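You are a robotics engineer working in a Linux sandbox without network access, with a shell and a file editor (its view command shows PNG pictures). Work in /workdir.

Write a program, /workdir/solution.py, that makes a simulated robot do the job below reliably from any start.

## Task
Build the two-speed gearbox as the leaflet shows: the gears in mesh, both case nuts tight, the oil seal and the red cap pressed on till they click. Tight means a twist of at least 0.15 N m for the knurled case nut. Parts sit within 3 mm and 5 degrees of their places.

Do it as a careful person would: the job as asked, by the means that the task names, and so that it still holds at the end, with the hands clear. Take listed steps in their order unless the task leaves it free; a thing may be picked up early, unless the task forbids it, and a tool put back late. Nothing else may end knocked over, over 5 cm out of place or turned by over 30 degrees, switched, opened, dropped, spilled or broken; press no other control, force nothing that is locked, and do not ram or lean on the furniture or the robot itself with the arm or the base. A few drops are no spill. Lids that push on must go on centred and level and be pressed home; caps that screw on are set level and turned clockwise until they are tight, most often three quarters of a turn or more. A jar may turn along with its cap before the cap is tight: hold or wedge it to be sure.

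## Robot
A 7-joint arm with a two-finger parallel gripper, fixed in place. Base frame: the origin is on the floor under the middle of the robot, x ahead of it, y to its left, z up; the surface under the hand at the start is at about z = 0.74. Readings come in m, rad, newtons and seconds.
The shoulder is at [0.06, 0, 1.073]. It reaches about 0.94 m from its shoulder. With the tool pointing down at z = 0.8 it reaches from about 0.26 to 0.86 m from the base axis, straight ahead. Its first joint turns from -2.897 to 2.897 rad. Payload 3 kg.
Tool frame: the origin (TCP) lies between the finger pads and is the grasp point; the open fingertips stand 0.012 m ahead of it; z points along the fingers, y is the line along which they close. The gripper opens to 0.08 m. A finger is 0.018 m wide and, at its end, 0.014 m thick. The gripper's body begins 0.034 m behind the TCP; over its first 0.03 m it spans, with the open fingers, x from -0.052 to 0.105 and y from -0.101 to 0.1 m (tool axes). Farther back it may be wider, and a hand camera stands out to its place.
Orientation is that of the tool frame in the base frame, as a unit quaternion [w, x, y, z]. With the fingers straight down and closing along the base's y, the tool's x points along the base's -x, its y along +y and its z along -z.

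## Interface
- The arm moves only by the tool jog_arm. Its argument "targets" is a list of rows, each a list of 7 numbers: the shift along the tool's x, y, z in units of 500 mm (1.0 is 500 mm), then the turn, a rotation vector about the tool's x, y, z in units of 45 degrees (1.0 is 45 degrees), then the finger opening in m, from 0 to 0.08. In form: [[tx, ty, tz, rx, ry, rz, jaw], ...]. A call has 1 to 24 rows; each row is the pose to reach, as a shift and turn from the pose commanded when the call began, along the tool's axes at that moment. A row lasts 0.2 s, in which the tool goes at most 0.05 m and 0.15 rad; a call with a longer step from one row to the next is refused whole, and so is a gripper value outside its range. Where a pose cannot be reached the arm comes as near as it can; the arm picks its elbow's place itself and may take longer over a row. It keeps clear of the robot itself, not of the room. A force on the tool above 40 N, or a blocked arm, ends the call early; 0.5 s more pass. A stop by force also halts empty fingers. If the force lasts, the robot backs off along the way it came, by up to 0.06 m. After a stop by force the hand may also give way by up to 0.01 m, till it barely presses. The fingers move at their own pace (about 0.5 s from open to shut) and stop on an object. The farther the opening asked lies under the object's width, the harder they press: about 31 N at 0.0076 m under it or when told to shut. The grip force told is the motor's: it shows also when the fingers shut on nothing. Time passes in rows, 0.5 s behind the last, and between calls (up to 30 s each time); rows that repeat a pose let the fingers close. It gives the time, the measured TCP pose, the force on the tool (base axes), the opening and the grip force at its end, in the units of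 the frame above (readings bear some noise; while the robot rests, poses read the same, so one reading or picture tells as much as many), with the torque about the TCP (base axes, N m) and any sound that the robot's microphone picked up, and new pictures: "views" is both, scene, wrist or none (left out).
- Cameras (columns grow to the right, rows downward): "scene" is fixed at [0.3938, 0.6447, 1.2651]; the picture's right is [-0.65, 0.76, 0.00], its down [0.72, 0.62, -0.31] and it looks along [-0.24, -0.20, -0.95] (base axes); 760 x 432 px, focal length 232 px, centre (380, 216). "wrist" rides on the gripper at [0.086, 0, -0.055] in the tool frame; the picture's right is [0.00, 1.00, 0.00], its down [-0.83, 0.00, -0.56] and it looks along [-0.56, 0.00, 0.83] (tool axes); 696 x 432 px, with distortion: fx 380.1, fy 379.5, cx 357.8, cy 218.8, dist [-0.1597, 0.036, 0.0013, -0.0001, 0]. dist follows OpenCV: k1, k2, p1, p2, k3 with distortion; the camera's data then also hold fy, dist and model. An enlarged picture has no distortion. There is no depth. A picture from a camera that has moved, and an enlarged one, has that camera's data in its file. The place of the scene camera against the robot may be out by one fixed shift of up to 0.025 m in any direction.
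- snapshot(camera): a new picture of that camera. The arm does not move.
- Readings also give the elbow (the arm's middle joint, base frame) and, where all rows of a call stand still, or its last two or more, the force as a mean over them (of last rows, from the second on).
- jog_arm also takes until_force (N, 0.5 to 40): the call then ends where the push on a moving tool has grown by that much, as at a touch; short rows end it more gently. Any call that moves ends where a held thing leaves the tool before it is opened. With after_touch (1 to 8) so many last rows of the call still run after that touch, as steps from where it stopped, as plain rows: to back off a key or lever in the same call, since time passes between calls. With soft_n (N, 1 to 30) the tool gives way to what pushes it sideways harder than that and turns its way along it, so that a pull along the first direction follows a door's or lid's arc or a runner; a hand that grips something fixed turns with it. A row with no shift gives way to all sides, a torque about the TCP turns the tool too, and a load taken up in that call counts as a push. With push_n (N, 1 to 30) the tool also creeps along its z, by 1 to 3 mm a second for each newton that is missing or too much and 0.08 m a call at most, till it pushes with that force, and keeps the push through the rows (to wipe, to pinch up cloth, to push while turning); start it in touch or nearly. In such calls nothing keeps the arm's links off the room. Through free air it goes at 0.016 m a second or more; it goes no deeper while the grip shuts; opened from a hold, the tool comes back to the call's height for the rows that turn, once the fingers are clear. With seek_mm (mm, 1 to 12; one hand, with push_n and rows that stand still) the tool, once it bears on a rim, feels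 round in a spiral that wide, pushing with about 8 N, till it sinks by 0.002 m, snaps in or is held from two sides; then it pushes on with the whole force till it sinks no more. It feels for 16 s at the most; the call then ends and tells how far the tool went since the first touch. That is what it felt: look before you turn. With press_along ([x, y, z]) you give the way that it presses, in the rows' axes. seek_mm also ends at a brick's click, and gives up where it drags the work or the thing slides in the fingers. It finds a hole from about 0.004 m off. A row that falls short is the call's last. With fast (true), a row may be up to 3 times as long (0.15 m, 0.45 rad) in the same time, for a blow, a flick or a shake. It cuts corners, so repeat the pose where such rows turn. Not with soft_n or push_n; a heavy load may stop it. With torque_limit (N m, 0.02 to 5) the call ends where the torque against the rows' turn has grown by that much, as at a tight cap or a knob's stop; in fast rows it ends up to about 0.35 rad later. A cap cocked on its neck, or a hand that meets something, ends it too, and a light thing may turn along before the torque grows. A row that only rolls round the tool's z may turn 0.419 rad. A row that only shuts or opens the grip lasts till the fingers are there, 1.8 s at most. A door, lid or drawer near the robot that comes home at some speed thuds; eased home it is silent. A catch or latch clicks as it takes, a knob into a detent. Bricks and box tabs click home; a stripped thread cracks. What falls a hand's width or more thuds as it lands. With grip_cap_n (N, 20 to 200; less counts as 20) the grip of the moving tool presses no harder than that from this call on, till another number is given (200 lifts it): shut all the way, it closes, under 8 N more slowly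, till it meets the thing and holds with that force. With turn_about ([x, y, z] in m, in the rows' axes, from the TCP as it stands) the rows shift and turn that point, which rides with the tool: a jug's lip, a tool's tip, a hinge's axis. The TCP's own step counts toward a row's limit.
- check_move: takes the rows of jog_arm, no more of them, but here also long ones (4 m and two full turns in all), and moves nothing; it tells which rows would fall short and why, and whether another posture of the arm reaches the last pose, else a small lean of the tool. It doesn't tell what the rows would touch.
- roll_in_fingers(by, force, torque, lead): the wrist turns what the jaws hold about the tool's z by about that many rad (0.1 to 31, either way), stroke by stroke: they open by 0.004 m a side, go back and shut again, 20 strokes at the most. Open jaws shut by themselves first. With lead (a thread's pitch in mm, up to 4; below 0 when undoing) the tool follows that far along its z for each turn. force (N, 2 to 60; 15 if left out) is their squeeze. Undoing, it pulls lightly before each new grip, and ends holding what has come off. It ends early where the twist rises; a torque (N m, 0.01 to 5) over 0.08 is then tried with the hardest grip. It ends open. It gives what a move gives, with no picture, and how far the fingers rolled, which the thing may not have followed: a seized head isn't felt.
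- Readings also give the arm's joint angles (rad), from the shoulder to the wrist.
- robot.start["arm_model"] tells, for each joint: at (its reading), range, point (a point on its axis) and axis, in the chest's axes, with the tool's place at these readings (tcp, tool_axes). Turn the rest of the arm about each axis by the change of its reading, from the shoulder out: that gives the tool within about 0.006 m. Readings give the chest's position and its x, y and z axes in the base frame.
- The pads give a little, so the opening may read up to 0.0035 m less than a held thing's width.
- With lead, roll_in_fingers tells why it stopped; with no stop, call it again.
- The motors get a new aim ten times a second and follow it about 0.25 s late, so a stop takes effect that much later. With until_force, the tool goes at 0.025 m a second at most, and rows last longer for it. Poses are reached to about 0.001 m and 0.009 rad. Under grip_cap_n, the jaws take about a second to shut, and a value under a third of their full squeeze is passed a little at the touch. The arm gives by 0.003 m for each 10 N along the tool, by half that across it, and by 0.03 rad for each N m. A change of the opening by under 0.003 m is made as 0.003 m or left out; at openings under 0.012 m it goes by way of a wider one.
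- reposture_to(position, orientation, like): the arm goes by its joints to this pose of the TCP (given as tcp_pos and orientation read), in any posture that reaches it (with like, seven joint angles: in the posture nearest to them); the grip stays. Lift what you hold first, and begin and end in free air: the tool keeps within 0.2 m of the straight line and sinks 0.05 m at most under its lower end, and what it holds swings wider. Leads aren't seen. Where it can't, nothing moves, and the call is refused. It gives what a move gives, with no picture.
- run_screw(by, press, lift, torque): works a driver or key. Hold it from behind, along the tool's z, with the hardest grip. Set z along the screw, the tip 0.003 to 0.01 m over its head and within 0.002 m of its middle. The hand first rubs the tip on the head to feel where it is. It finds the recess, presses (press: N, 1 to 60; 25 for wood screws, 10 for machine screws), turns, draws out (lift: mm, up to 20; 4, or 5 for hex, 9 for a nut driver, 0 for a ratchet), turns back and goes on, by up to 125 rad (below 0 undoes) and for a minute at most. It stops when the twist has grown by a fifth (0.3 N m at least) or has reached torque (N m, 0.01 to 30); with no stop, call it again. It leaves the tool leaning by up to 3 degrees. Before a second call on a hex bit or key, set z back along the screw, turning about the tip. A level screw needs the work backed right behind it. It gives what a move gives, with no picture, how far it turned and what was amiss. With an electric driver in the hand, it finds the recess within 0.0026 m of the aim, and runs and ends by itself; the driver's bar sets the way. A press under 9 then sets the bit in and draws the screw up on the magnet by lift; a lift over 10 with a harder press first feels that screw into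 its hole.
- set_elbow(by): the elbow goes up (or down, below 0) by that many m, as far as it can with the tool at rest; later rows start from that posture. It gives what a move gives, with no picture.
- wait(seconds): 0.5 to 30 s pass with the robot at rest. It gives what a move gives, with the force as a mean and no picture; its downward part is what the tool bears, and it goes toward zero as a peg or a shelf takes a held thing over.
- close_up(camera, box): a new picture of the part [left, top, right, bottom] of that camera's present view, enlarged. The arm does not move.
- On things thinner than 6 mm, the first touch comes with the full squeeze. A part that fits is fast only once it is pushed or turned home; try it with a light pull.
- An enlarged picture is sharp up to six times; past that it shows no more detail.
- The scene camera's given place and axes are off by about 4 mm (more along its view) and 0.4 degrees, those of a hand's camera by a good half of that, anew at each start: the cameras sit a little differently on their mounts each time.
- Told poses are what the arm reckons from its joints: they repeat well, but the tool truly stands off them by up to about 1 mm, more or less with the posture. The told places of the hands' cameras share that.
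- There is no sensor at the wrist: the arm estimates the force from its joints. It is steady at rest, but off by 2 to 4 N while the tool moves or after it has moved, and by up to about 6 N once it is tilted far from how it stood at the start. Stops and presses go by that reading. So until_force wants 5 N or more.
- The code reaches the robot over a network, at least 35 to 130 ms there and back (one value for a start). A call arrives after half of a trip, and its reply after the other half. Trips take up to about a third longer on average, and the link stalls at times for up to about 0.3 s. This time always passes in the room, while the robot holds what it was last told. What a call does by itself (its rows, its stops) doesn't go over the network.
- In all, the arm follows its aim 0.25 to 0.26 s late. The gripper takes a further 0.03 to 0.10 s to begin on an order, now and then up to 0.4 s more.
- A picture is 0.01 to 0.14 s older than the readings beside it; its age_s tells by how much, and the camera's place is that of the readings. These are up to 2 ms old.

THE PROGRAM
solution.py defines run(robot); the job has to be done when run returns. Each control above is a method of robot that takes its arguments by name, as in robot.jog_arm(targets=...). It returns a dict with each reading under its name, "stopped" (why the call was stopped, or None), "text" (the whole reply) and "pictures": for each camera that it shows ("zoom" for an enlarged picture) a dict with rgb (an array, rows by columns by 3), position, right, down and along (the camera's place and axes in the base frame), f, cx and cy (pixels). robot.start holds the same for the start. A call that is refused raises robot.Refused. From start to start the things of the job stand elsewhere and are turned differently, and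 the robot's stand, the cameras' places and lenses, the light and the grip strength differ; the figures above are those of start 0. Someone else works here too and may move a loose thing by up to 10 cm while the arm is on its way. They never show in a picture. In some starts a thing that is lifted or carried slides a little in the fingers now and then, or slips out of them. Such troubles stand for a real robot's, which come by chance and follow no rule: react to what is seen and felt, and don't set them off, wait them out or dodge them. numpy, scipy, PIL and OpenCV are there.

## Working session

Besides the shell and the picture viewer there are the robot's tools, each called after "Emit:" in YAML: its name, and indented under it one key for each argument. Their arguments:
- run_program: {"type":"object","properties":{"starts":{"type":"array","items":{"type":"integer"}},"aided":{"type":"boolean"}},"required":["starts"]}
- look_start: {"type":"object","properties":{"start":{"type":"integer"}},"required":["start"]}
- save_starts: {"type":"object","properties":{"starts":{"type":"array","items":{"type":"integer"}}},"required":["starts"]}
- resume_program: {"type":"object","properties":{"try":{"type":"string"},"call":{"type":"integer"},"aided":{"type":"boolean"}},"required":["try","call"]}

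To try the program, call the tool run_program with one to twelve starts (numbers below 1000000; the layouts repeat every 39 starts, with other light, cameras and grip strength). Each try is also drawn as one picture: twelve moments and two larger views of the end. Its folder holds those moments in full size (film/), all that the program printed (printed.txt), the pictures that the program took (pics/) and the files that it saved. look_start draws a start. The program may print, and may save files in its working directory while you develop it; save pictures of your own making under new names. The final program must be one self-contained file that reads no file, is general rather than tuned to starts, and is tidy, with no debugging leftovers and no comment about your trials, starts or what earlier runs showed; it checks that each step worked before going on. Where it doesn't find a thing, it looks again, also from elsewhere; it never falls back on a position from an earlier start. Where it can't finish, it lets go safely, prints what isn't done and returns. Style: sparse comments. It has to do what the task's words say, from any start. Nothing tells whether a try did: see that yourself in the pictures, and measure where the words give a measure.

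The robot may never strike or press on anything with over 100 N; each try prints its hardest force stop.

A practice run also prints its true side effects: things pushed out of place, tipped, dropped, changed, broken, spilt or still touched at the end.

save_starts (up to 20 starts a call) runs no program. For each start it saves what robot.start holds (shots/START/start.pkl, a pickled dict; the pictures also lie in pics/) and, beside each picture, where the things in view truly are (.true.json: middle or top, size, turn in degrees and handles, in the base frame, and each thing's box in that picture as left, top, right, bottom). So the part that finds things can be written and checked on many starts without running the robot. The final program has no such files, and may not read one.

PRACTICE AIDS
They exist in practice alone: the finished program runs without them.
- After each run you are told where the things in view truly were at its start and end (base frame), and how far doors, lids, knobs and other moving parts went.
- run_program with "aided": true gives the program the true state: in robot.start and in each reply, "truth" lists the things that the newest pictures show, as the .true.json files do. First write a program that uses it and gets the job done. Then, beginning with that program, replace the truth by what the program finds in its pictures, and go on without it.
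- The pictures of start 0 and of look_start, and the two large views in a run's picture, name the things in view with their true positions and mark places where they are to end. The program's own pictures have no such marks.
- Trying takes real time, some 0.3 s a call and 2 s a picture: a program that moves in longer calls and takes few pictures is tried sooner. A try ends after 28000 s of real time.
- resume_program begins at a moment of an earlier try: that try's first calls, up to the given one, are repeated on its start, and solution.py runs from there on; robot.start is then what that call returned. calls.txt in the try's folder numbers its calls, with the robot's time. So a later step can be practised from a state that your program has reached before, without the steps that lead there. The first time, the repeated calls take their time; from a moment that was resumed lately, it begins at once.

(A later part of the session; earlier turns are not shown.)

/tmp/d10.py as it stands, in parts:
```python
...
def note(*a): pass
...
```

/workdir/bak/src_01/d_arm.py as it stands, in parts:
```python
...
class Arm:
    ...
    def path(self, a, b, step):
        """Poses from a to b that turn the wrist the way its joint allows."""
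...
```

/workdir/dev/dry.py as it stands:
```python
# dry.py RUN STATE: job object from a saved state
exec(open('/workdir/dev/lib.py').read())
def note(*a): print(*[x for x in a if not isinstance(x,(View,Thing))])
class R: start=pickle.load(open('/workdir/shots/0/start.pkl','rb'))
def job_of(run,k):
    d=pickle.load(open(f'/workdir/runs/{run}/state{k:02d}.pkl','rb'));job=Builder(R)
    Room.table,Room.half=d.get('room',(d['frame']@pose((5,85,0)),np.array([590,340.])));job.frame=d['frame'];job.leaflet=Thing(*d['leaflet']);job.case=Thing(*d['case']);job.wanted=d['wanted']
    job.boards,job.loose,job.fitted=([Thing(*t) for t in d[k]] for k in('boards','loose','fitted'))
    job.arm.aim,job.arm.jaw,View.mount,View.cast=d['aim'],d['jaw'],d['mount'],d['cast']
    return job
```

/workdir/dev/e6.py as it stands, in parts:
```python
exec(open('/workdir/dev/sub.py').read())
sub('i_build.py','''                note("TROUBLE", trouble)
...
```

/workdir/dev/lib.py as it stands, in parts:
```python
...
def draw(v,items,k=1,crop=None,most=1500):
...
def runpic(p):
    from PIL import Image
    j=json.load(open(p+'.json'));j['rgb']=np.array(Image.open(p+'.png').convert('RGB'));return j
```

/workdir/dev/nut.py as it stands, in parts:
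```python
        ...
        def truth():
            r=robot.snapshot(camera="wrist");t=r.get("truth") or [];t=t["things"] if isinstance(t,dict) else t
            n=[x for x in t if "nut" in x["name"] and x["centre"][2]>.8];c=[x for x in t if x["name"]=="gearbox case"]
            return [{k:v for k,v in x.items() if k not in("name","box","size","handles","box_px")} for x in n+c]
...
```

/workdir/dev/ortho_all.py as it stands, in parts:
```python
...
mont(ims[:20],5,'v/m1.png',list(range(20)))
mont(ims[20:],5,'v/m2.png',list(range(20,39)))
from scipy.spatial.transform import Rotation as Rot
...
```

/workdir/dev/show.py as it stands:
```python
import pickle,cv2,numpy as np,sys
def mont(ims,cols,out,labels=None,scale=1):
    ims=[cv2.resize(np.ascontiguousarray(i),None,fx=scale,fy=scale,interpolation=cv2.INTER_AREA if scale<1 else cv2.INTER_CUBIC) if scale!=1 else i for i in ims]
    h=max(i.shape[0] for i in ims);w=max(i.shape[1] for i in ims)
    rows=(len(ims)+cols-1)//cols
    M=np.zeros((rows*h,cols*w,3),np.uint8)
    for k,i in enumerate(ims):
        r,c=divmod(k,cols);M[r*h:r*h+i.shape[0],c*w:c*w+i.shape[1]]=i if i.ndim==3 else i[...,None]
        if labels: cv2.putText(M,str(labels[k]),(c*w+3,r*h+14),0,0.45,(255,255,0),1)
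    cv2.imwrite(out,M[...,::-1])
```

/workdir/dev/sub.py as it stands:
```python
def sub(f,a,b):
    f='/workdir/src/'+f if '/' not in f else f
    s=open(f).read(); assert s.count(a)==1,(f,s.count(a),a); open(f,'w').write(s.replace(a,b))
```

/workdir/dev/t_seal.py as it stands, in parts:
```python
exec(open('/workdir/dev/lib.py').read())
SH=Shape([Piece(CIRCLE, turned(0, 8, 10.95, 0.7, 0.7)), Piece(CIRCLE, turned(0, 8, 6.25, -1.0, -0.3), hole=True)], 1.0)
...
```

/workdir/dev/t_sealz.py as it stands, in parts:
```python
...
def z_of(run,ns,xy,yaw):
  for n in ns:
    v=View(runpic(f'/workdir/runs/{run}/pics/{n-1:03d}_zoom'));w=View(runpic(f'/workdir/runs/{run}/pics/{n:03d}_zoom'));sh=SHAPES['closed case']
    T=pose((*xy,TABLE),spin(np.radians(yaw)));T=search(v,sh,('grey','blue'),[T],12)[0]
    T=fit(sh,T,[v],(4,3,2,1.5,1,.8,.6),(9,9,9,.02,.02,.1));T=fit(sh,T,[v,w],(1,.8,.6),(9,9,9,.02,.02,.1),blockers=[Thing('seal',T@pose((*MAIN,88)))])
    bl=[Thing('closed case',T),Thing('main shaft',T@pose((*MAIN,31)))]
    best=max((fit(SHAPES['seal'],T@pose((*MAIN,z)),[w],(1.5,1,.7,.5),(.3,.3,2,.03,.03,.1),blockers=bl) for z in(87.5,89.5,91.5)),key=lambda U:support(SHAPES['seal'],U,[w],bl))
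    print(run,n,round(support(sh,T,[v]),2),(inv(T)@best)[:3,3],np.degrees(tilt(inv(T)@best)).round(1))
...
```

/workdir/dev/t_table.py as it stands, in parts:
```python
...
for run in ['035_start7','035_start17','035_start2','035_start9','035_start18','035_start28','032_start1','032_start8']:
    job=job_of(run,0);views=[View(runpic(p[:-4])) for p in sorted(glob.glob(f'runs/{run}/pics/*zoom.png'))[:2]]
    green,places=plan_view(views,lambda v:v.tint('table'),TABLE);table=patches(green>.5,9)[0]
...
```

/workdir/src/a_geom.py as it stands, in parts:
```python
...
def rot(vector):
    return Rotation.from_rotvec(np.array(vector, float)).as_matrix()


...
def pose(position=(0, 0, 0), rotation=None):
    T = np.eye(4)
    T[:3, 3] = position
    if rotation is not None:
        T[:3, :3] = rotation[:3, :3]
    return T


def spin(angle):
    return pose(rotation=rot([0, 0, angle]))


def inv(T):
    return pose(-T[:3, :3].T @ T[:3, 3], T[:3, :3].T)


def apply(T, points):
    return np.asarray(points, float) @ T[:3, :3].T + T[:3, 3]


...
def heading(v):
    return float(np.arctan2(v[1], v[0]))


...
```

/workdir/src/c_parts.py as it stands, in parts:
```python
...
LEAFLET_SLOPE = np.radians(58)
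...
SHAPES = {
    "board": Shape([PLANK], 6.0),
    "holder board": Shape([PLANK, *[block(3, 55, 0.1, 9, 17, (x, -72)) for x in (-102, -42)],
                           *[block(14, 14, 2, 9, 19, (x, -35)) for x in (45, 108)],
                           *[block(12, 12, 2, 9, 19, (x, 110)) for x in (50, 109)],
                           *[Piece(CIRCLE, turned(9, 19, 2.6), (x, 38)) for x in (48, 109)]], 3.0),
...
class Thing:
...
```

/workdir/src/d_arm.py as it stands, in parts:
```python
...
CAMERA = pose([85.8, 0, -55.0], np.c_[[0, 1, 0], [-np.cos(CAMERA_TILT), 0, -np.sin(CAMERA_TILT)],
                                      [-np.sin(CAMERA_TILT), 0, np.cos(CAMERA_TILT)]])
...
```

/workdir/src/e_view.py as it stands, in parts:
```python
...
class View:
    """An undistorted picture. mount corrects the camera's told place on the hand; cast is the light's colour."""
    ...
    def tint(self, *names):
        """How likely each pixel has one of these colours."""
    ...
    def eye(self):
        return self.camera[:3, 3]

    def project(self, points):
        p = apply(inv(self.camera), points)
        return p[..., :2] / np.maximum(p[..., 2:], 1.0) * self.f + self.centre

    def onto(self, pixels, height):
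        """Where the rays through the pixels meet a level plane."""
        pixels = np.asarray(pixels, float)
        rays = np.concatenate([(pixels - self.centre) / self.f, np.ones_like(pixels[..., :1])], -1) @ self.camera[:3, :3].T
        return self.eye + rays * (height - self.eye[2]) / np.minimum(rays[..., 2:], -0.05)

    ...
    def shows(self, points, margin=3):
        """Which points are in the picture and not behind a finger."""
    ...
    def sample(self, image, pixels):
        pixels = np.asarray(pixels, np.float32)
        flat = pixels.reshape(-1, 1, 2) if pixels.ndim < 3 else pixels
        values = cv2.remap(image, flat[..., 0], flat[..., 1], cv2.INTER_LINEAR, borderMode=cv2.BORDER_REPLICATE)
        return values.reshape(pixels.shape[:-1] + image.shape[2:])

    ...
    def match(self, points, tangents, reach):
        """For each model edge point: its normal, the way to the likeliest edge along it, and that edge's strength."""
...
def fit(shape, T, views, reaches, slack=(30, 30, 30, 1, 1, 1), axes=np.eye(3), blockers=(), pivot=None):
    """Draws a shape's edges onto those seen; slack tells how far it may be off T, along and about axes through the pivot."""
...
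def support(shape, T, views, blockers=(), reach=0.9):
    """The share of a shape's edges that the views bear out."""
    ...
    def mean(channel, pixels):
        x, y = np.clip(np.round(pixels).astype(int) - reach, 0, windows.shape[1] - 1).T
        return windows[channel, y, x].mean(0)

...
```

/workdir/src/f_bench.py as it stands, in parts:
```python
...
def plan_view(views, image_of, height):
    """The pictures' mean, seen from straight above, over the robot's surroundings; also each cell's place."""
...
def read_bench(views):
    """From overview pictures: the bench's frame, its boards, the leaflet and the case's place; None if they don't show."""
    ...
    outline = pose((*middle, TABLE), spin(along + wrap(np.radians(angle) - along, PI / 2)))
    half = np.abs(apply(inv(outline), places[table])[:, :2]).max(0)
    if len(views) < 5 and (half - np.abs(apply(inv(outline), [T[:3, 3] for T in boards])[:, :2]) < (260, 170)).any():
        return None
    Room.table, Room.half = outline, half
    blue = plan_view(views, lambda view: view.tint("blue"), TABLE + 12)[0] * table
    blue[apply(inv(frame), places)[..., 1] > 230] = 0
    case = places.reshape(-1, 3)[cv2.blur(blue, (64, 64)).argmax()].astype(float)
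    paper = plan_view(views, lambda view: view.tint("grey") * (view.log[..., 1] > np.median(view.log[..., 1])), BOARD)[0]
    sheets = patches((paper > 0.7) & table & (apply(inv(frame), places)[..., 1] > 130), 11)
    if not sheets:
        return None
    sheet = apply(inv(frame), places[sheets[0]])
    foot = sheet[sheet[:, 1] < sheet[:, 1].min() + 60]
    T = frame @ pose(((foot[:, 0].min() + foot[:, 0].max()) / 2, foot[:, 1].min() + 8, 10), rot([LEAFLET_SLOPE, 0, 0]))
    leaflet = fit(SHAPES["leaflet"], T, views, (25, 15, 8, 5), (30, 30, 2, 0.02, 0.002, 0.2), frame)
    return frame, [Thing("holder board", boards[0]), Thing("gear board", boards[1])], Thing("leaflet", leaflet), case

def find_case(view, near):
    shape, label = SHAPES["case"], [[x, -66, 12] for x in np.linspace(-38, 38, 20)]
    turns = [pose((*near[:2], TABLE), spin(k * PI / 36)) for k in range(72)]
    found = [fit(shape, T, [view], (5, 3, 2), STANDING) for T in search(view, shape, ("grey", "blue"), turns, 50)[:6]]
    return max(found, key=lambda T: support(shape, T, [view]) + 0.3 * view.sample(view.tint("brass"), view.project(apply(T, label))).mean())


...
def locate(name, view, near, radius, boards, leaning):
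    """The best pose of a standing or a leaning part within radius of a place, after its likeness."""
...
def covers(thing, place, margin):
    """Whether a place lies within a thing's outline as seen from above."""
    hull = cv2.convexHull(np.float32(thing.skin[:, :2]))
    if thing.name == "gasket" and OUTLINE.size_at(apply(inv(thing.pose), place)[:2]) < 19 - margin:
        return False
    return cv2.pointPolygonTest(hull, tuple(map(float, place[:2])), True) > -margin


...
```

View /workdir/runs/051_start136/film.png

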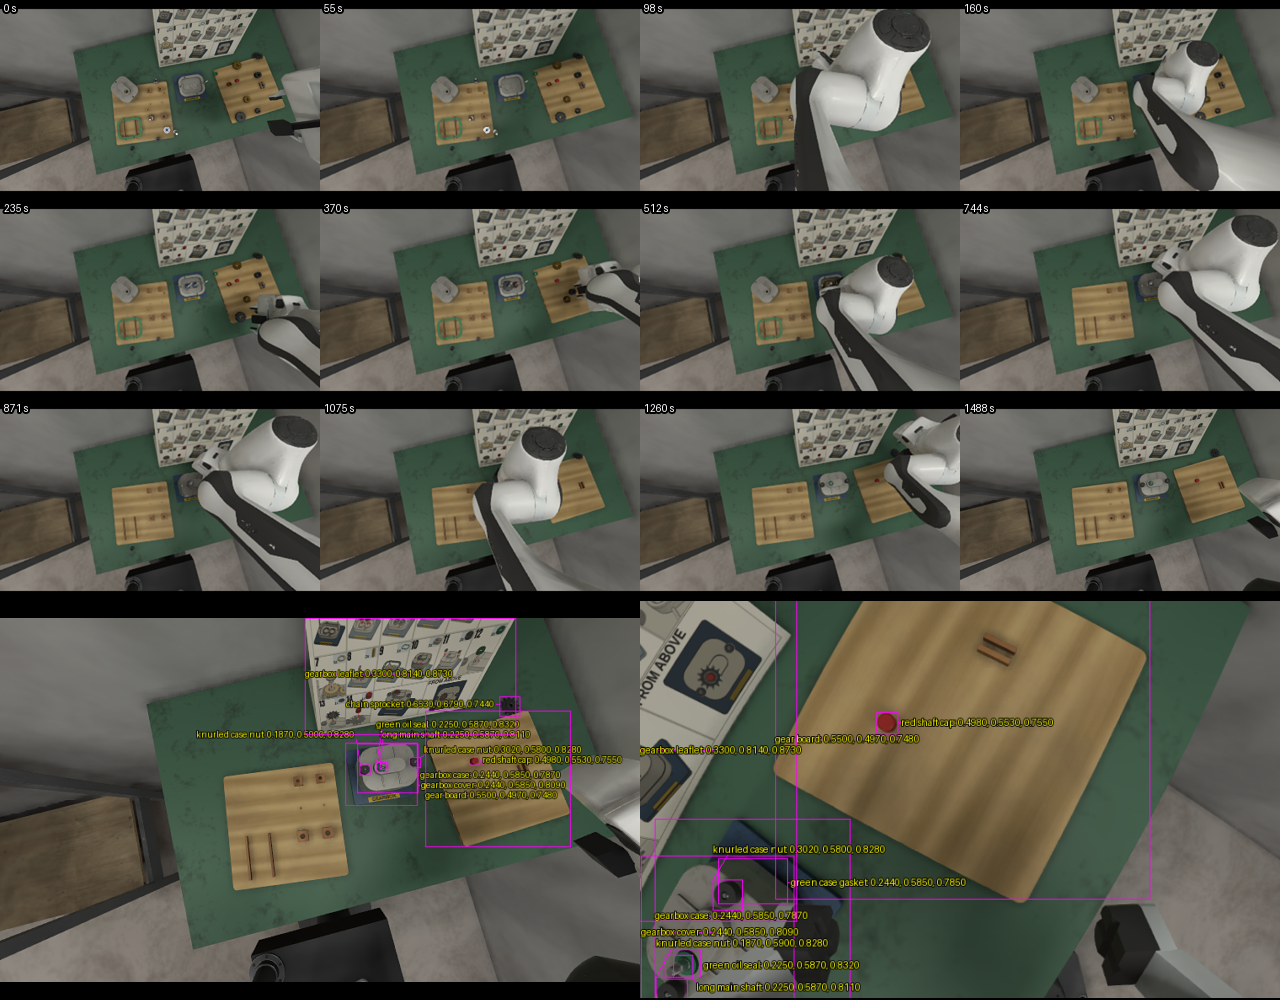

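View /workdir/runs/051_start142/film.png

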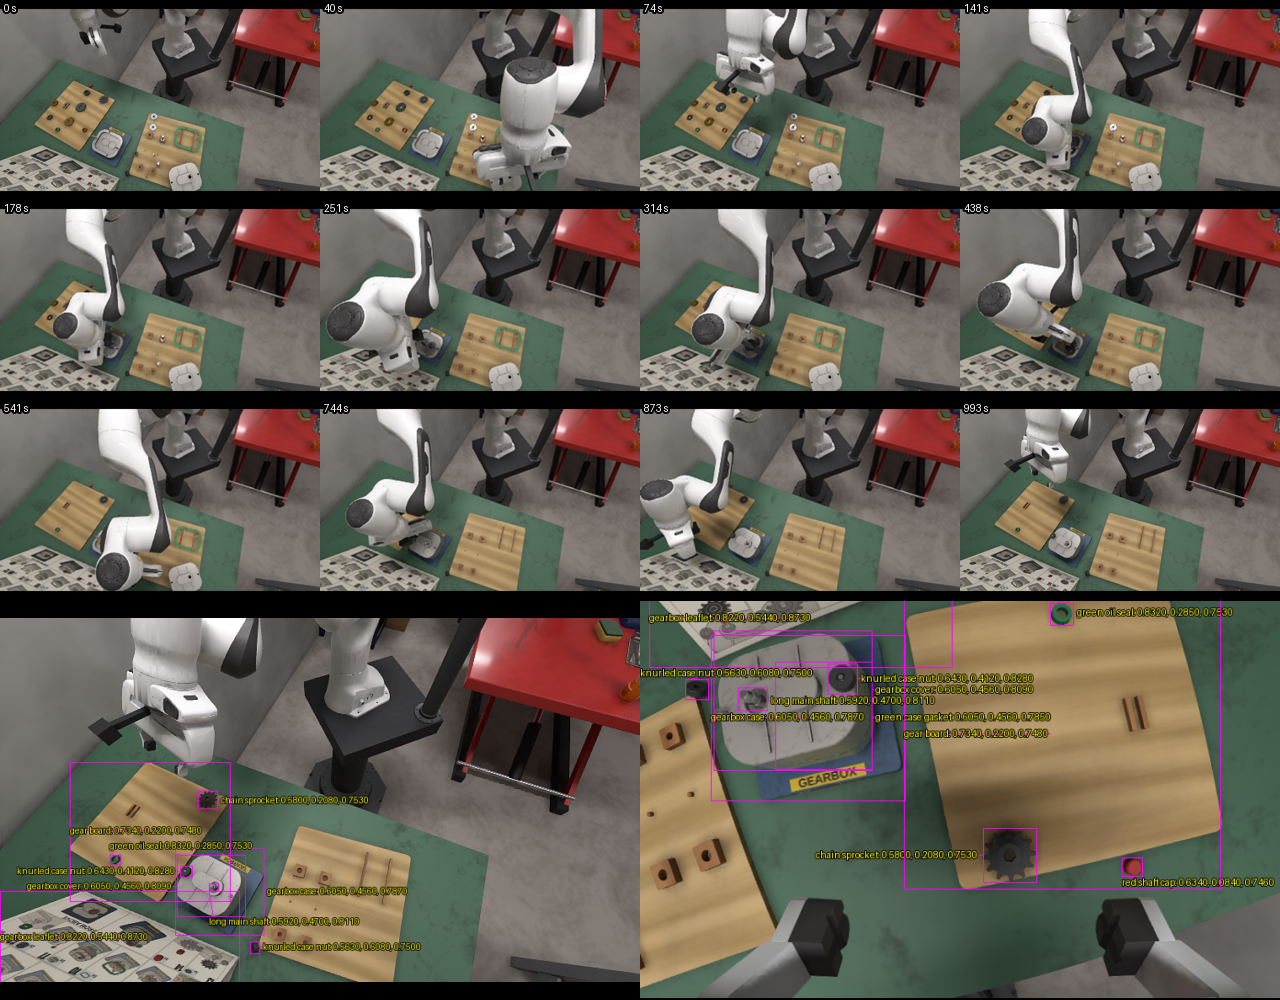

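```bash
cd /workdir; head -5 runs/051_start142/calls.txt | cut -c1-300; ls runs/*/state00.pkl | sed 's/runs\///;s/\/state00.pkl//' | tr '\n' ' '; ls runs/051_start136/pics | grep png | tail -62 | head -30 | tr '\n' ' '; python3 - <<'E'
exec(open('/workdir/dev/lib.py').read())
import os
def m(run,ns,out):
    ims=[cv2.putText(cv2.resize(runpic(f'runs/{run}/pics/{n:03d}_zoom')['rgb'],(464,288)),str(n),(5,25),0,.8,(255,255,0),2) for n in ns]
    cv2.imwrite(out,np.vstack([np.hstack(ims[k:k+3]) for k in range(0,len(ims),3)])[...,::-1])
m('051_start142',(507,510,512,516,519,521,523,529,533),'v/m.png')
ns=sorted(int(f[:3]) for f in os.listdir('runs/051_start136/pics') if f.endswith('zoom.png'))
ns=[n for n in ns if 725<n<790];print(ns)
m('051_start136',ns[-15:],'v/m2.png')
E
```

```text
1 3.1 s jog_arm
2 3.2 s close_up
3 6.1 s jog_arm
4 6.4 s close_up
5 12.6 s jog_arm
012_start0 015_start0 018_start0 020_start6 028_start0 028_start10 028_start11 028_start12 028_start2 028_start4 028_start5 028_start7 030_start1 030_start3 030_start7 030_start8 032_start1 032_start8 035_start17 035_start18 035_start2 035_start28 035_start7 035_start9 036_start17 036_start18 036_start2 036_start28 036_start7 036_start9 037_start11 037_start14 037_start15 037_start20 037_start28 037_start7 038_start12 038_start24 038_start26 038_start37 038_start4 050_start14 050_start26 050_start7 702_zoom.png 704_zoom.png 710_zoom.png 711_zoom.png 718_zoom.png 719_zoom.png 728_zoom.png 729_zoom.png 731_zoom.png 732_zoom.png 734_zoom.png 743_zoom.png 745_zoom.png 747_zoom.png 753_zoom.png 756_zoom.png 758_zoom.png 762_zoom.png 763_zoom.png 765_zoom.png 769_zoom.png 770_zoom.png 772_zoom.png 776_zoom.png 777_zoom.png 779_zoom.png 783_zoom.png 784_zoom.png 786_zoom.png 791_zoom.png [728, 729, 731, 732, 734, 743,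 745, 747, 753, 756, 758, 762, 763, 765, 769, 770, 772, 776, 777, 779, 783, 784, 786]
```

View /workdir/v/m.png

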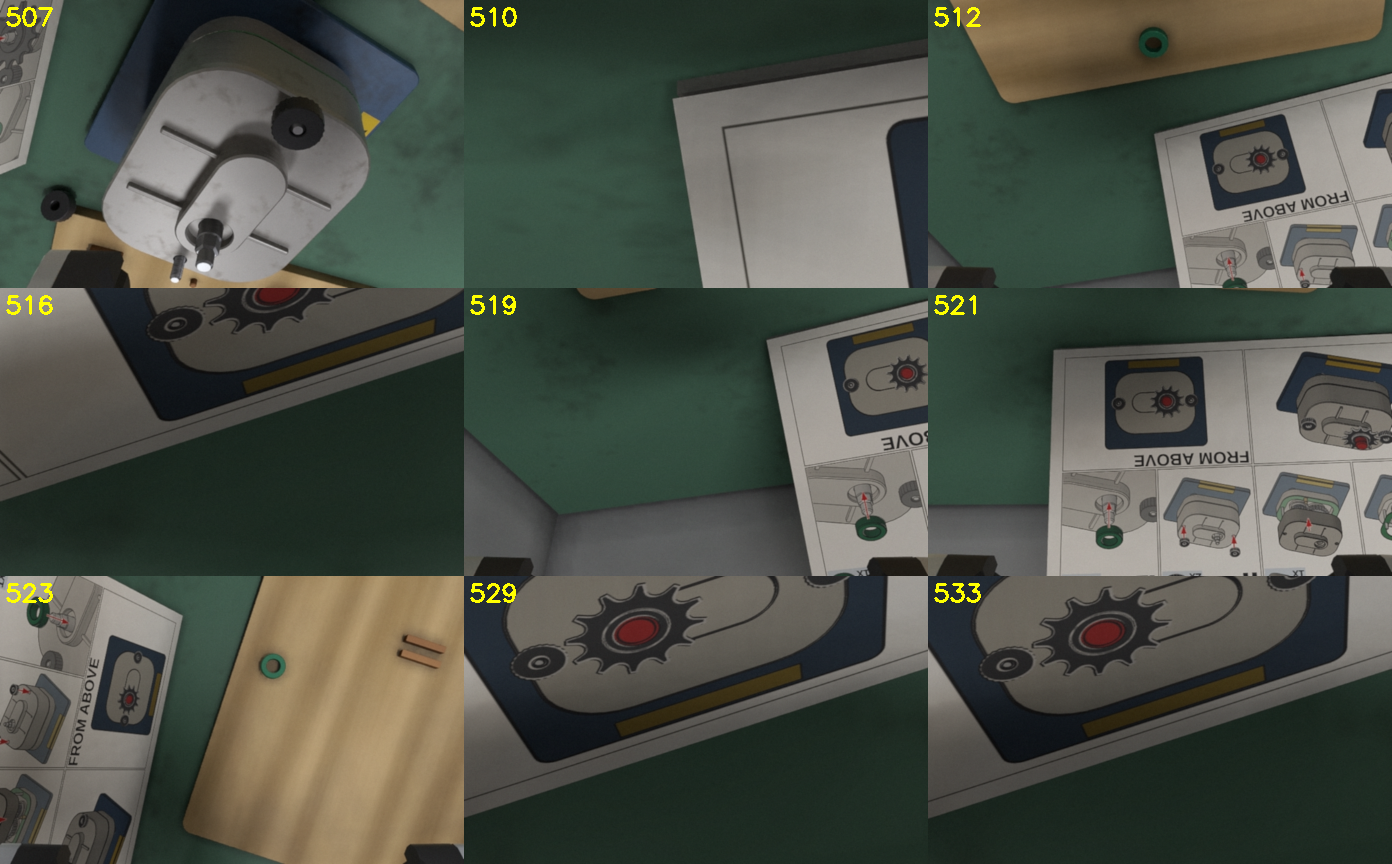

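View /workdir/v/m2.png

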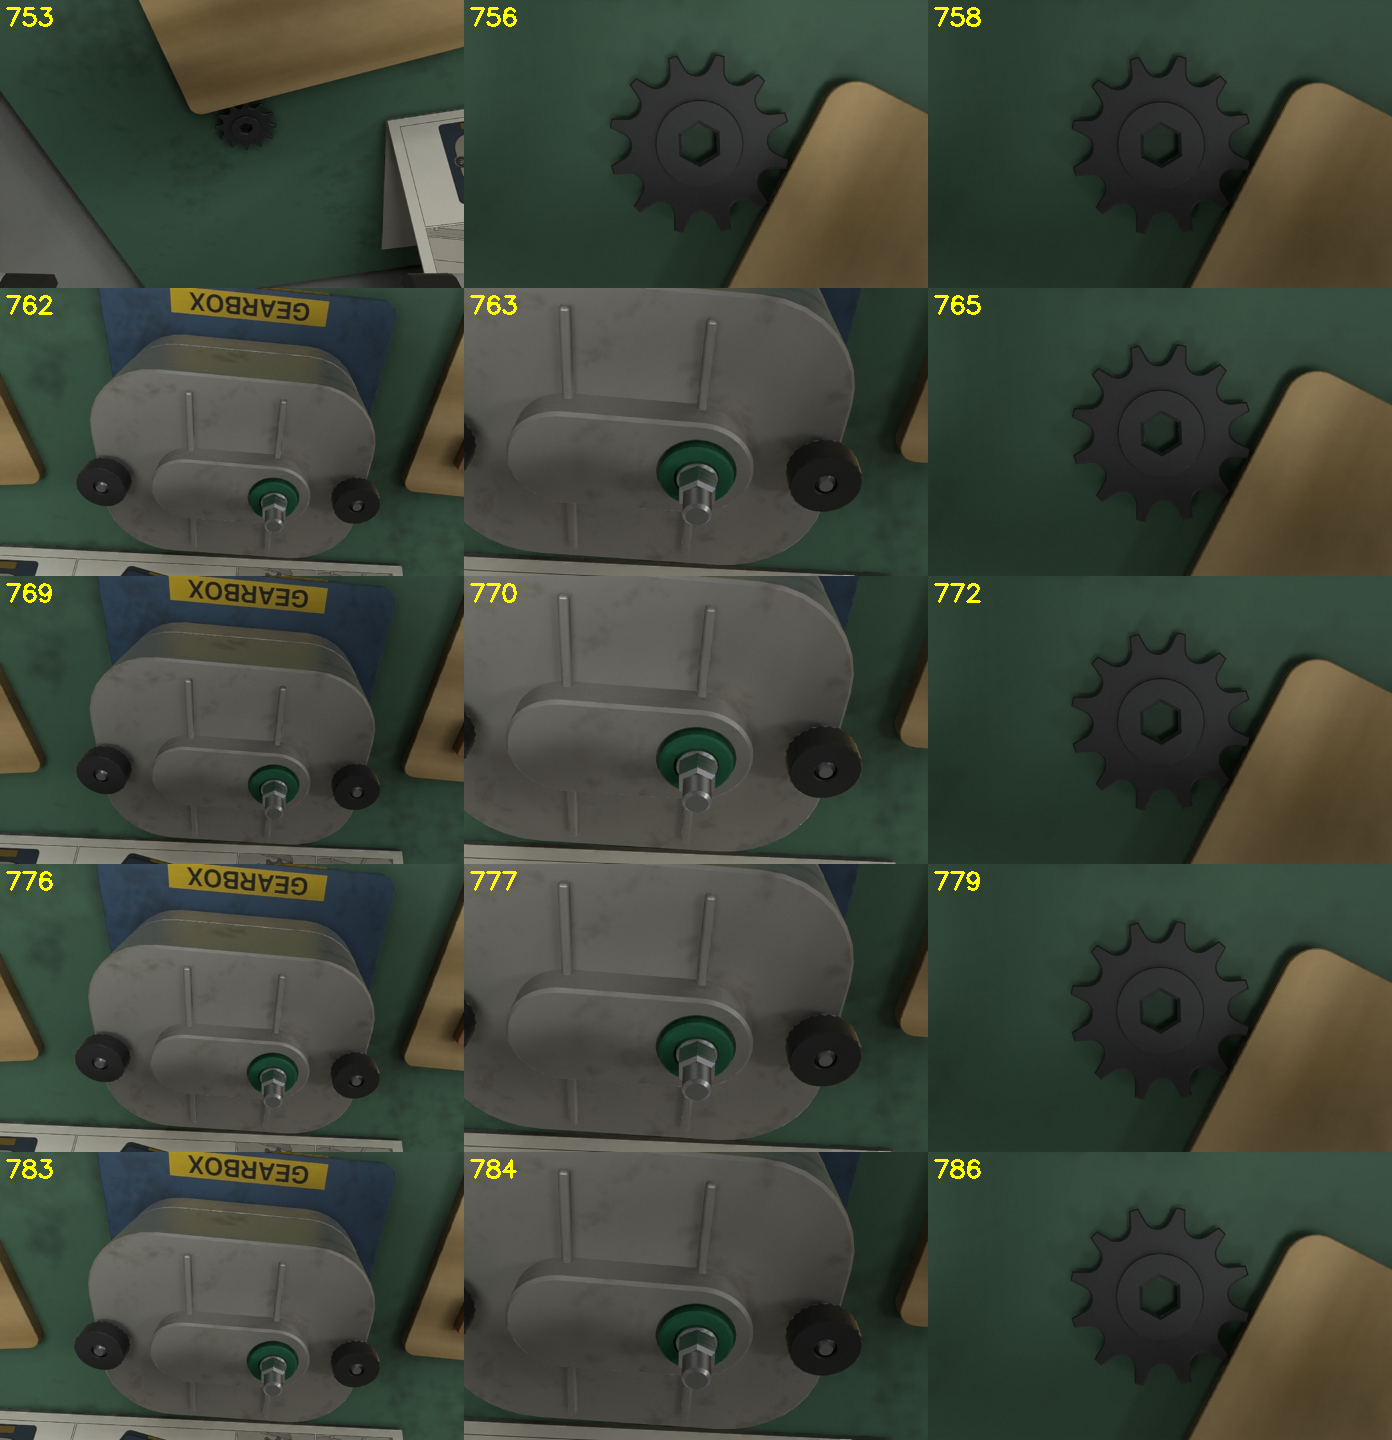

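```bash
cd /workdir; cat > dev/t_leaf.py <<'E'
exec(open('/workdir/dev/dry.py').read())
P=lambda n:View(runpic(f'runs/051_start142/pics/{n:03d}_zoom'))
vs=[P(2),P(5)]
frame,boards,leaf,near=read_bench(vs)
print(np.round(leaf.middle),np.round(leaf.pose[:3,3]),np.round(apply(inv(frame),leaf.pose[:3,3])),[np.round(b.pose[:3,3]) for b in boards])
ims=[draw(v,[(leaf.shape,leaf.pose)]) for v in vs+[P(512),P(521)]]
for n in(510,516,529,533):
    v=P(n);p=v.onto(v.centre*0+(348,216),746);print(n,np.round(v.eye),np.round(p),covers(leaf,p,2),np.round(apply(inv(leaf.pose),p)))
    s,t=locate('nut',v,p,20,boards,False);print(s,np.round(t.middle),covers(leaf,t.middle,2),np.round(apply(inv(leaf.pose),t.middle)))
    s2,t2=locate('nut',v,p,20,boards,True);print(s2,np.round(t2.middle))
    if n in(516,529):ims.append(draw(v,[(t.shape,t.pose),(t2.shape,t2.pose)]))
cv2.imwrite('v/m.png',np.vstack([np.hstack(ims[k:k+2]) for k in(0,2,4)])[...,::-1])
E
python3 dev/t_leaf.py
```

```text
[635. 533. 752.] [635. 533. 752.] [-22. 157.  12.] [array([351., 588., 740.]), array([735., 220., 740.])]
510 [771. 256. 837.] [930. 348. 746.] False [341.  31. -62.]
0.13302974 [914. 347. 746.] False [331.  25. -52.]
0.27455047 [906. 341. 748.]
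516 [856. 407. 941.] [838. 397. 746.] False [241.  16. -38.]
0.12118059 [847. 411. 746.] False [237.  25. -52.]
0.2154651 [860. 394. 751.]
529 [857. 388. 948.] [857. 387. 746.] False [261.  19. -43.]
0.14492543 [867. 407. 746.] False [255.  31. -61.]
0.24822322 [865. 377. 751.]
533 [857. 388. 950.] [857. 387. 746.] False [261.  19. -43.]
0.14188683 [867. 407. 746.] False [255.  31. -61.]
0.24889177 [857. 383. 751.]
```

View /workdir/v/m.png

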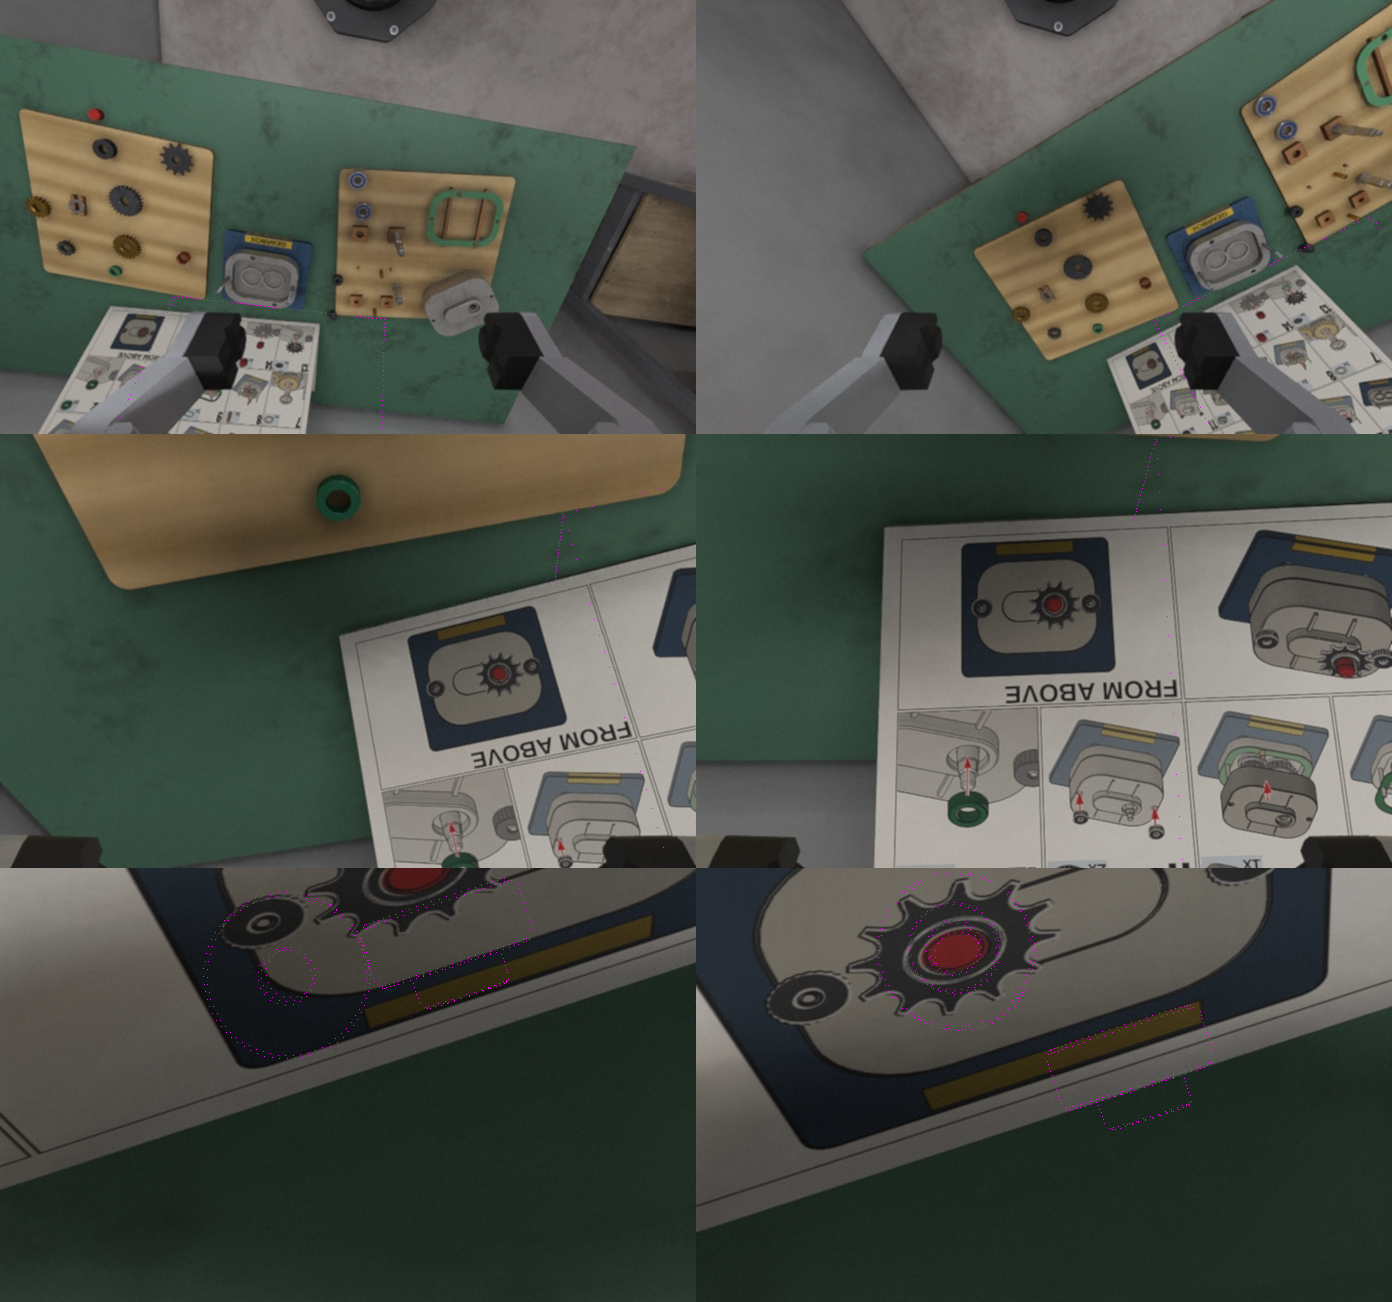

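```bash
cd /workdir; cat > dev/t_leaf2.py <<'E'
exec(open('/workdir/dev/dry.py').read())
import os,re
def V(p):
    j=runpic(p);v=View(j);return View(j,v.told@inv(CAMERA),80)
runs={}
for d in sorted(glob.glob('runs/*_start*')):
    b,s=re.match(r'runs/(\d+)_start(\d+)',d).groups()
    if int(b)>=28:
        z=sorted(glob.glob(d+'/pics/*_zoom.png'))
        if len(z)>8 and int(os.path.basename(z[0])[:3])<6: runs[int(s)]=z
for s,z in list(runs.items())[int(sys.argv[1])::2]:
    View.cast=np.zeros(2);View.mount=np.eye(4)
    vs=[V(p[:-4]) for p in z[:2]];t0=time.time();r=read_bench(vs)
    if not r: vs.append(V(z[2][:-4]));r=read_bench(vs)
    if not r: print(s,None);continue
    frame,boards,leaf,near=r
    tr=[t for t in truth(s) if 'leaflet' in t['name']]
    loc=inv(frame)@leaf.pose
    o=''
    if tr:
        c=1000*np.array(tr[0]['centre']);o=np.round(apply(inv(pose(leaf.pose[:3,3],spin(heading(leaf.pose[:3,0])))),c))
    print(s,len(vs),np.round(loc[:3,3]),'%.0f'%np.degrees(heading(loc[:3,0])),'sup %.2f'%support(leaf.shape,leaf.pose,vs,(),5),o,'%.0fs'%(time.time()-t0),flush=True)
E
(python3 dev/t_leaf2.py 0 > /tmp/a0 2>&1 &  python3 dev/t_leaf2.py 1 > /tmp/a1 2>&1; wait); cat /tmp/a0 /tmp/a1
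```

```text
0 2 [  1. 234.   6.] -1 sup 0.64  4s
10 2 [ 47. 206.   9.] 4 sup 0.63  4s
12 2 [-11. 203.   8.] 2 sup 0.57  4s
3 2 [ 26. 206.   6.] 0 sup 0.54  4s
5 2 [183. 212.   7.] -4 sup 0.29  4s
8 2 [ 18. 213.   7.] -3 sup 0.70  4s
17 2 [ 44. 219.   6.] 3 sup 0.83  4s
28 2 [-75. 198.   5.] 5 sup 0.69  4s
15 2 [ 28. 218.   9.] -1 sup 0.64  4s
24 2 [-22. 208.  10.] -1 sup 0.79  4s
37 2 [165. 184.   9.] -4 sup 0.40  4s
122 2 [155. 215.  10.] -4 sup 0.32  4s
127 2 [ 12. 205.   9.] 4 sup 0.66  4s
133 2 [-37. 224.   8.] 1 sup 0.79  4s
138 2 [-31. 218.   8.] 0 sup 0.66  4s
140 2 [ 14. 206.   8.] -1 sup 0.76  4s
1 2 [ 29. 213.  14.] -4 sup 0.76  4s
11 2 [114. 172.  13.] -0 sup 0.59  4s
2 2 [ 72. 200.   7.] -1 sup 0.50  4s
4 2 [-21. 207.   8.] 3 sup 0.68  4s
7 2 [118. 187.   7.] 3 sup 0.55  4s
9 2 [ 23. 205.   5.] 0 sup 0.70  4s
18 2 [-48. 222.   6.] -1 sup 0.65  4s
14 2 [-84. 203.   7.] -1 sup 0.45  4s
20 2 [-34. 229.  12.] -5 sup 0.43  4s
26 2 [-28. 172.  14.] 4 sup 0.63  4s
120 2 [ 24. 206.   9.] -0 sup 0.58  4s
123 2 [ 73. 222.   6.] -1 sup 0.58  4s
130 2 [ 21. 214.  10.] 3 sup 0.79  4s
136 2 [ 62. 214.   7.] -2 sup 0.78  4s
139 2 [ 71. 202.   5.] 4 sup 0.66  4s
142 2 [-21. 158.  11.] 0 sup 0.33  4s
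```

```bash
cd /workdir; cat > /tmp/p.py <<'E'
exec(open('/workdir/dev/sub.py').read())
s=open('src/f_bench.py').read()
a=s.index('    paper = plan_view(');b=s.index('def find_case')
s=s[:a]+'''    leaflet = find_leaflet(views, frame)
    return leaflet and (frame, [Thing("holder board", boards[0]), Thing("gear board", boards[1])], leaflet, case)


def find_leaflet(views, frame):
    """The leaflet on its stand behind the boards, by its rim against the table; None if it doesn't show."""
    rim = np.array([(x, 0, 0) for x in np.linspace(-195, 195, 14)] + [(x, y, 0) for x in (-208, 208) for y in np.linspace(15, 200, 9)])
    inward = np.where(rim[:, 1:2] == 0, (0, 16, 0), np.sign(rim) * (-12, 0, 0))
    face = [(x, y, 0) for x in np.linspace(-180, 180, 8) for y in np.linspace(30, 200, 4)]
    poses = [frame @ pose((x, y, 8), spin(turn)) @ pose(rotation=rot([LEAFLET_SLOPE, 0, 0]))
             for x in range(-300, 301, 10) for y in range(130, 301, 10) for turn in (-0.06, 0, 0.06)]
    outside, inside, face = (np.array([apply(T, points) for T in poses]) for points in (rim - inward, rim + inward, face))
    scores = np.zeros(len(poses))
    for view in views:
        table, paper = view.tint("table"), view.tint("grey")
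        step = view.sample(table, view.project(outside)) * view.sample(paper, view.project(inside))
        scores += np.mean(step * view.shows(outside) * view.shows(inside), 1)
        scores -= np.mean(view.sample(view.tint("table", "wood"), view.project(face)) * view.shows(face), 1)
    T = fit(SHAPES["leaflet"], poses[scores.argmax()], views, (12, 8, 5), (10, 10, 2, 0.02, 0.002, 0.05), frame)
    note("leaflet", scores.max())
    return Thing("leaflet", T) if scores.max() > 0.3 else None


'''+s[b:]
open('src/f_bench.py','w').write(s)
sub('/workdir/dev/t_leaf2.py',"    o=''\n","    o=''\n    im=np.vstack([draw(v,[]) for v in vs[:2]])\n    for k,v in enumerate(vs[:2]): cv2.polylines(im[432*k:432*k+432],[np.int32(v.project(apply(leaf.pose,[(-208,300,0),(-208,0,0),(208,0,0),(208,300,0)])))],False,(255,0,255),2)\n    cv2.imwrite(f'/tmp/leaf{s:03d}.png',cv2.putText(cv2.resize(np.vstack([im[200:432],im[632:]]),(390,260),interpolation=cv2.INTER_AREA),str(s),(5,25),0,.8,(255,255,0),2)[...,::-1])\n")
E
python3 /tmp/p.py; (python3 dev/t_leaf2.py 0 > /tmp/a0 2>&1 &  python3 dev/t_leaf2.py 1 > /tmp/a1 2>&1; wait); cat /tmp/a0 /tmp/a1 | paste - - | cut -c1-100; python3 - <<'E'
import cv2,glob,numpy as np
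I=[cv2.imread(f) for f in sorted(glob.glob('/tmp/leaf*.png'))];I+=[I[0]*0]*(-len(I)%5)
cv2.imwrite('/workdir/v/m.png',np.vstack([np.hstack(I[k:k+5]) for k in range(0,len(I),5)]))
E
```

```text
leaflet 1.5294542537303641	0 2 [ -2. 223.   4.] 0 sup 0.49  3s
leaflet 1.4120513796806335	10 2 [ 47. 206.   9.] 4 sup 0.63  3s
leaflet 1.4994716383516788	12 2 [-12. 196.  10.] 4 sup 0.64  4s
leaflet 1.3014271073043346	3 2 [ 22. 201.  10.] 1 sup 0.64  4s
leaflet 1.3220458657015115	5 2 [ 65. 216.   2.] -4 sup 0.55  4s
leaflet 1.5429287478327751	8 2 [ 11. 206.   6.] -3 sup 0.52  4s
leaflet 1.4705829210579395	17 2 [ 44. 214.   2.] 3 sup 0.53  4s
leaflet 1.1919409616966732	28 2 [-76. 198.   5.] 5 sup 0.69  4s
leaflet 1.4294173792004585	15 2 [ 22. 213.  12.] -2 sup 0.58  4s
leaflet 0.9164073862484656	24 2 [-15. 201.  11.] 1 sup 0.54  4s
leaflet 1.3535842346027493	37 2 [ 36. 182.   7.] -4 sup 0.55  4s
leaflet 1.2760207625105977	122 2 [ 64. 218.   7.] -4 sup 0.59  4s
leaflet 0.9572933281306177	127 2 [ 43. 204.   6.] 2 sup 0.44  4s
leaflet 1.468464994803071	133 2 [-37. 225.   8.] 1 sup 0.80  4s
leaflet 1.205960288643837	138 2 [-30. 218.   7.] 1 sup 0.68  4s
leaflet 1.116263847798109	140 2 [ 10. 195.   9.] -0 sup 0.55  4s
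leaflet 1.1382748833857477	1 2 [ 36. 215.   7.] -3 sup 0.46  3s
leaflet 1.0632541016675532	11 2 [114. 173.  12.] -0 sup 0.59  3s
leaflet 1.4302625693380833	2 2 [ 69. 195.   9.] -0 sup 0.70  4s
leaflet 0.844971414655447	4 2 [ -7. 207.   9.] 3 sup 0.92  4s
leaflet 1.1411743834614754	7 2 [108. 181.  10.] 2 sup 0.65  4s
leaflet 1.4887316953390837	9 2 [ 13. 196.   2.] -1 sup 0.45  4s
leaflet 1.4870003778487444	18 2 [-54. 216.   6.] -1 sup 0.58  4s
leaflet 1.2225903561338782	14 2 [  6. 196.  12.] -1 sup 0.68  4s
leaflet 1.141618255758658	20 2 [ 97. 223.   5.] -5 sup 0.66  4s
leaflet 0.9611857193522155	26 2 [  9. 183.   5.] 2 sup 0.56  4s
leaflet 1.4603308215737343	120 2 [ 24. 202.  12.] 1 sup 0.76  4s
leaflet 1.2769622579216957	123 2 [ 68. 214.  10.] -1 sup 0.58  4s
leaflet 1.4532600119709969	130 2 [ 27. 217.   6.] 4 sup 0.81  4s
leaflet 1.1007605001796037	136 2 [ 55. 208.  10.] -3 sup 0.56  4s
leaflet 1.4631499564275146	139 2 [ 64. 194.   3.] 3 sup 0.59  4s
leaflet 1.1736190770752728	142 2 [106. 193.   5.] -0 sup 0.54  4s
```

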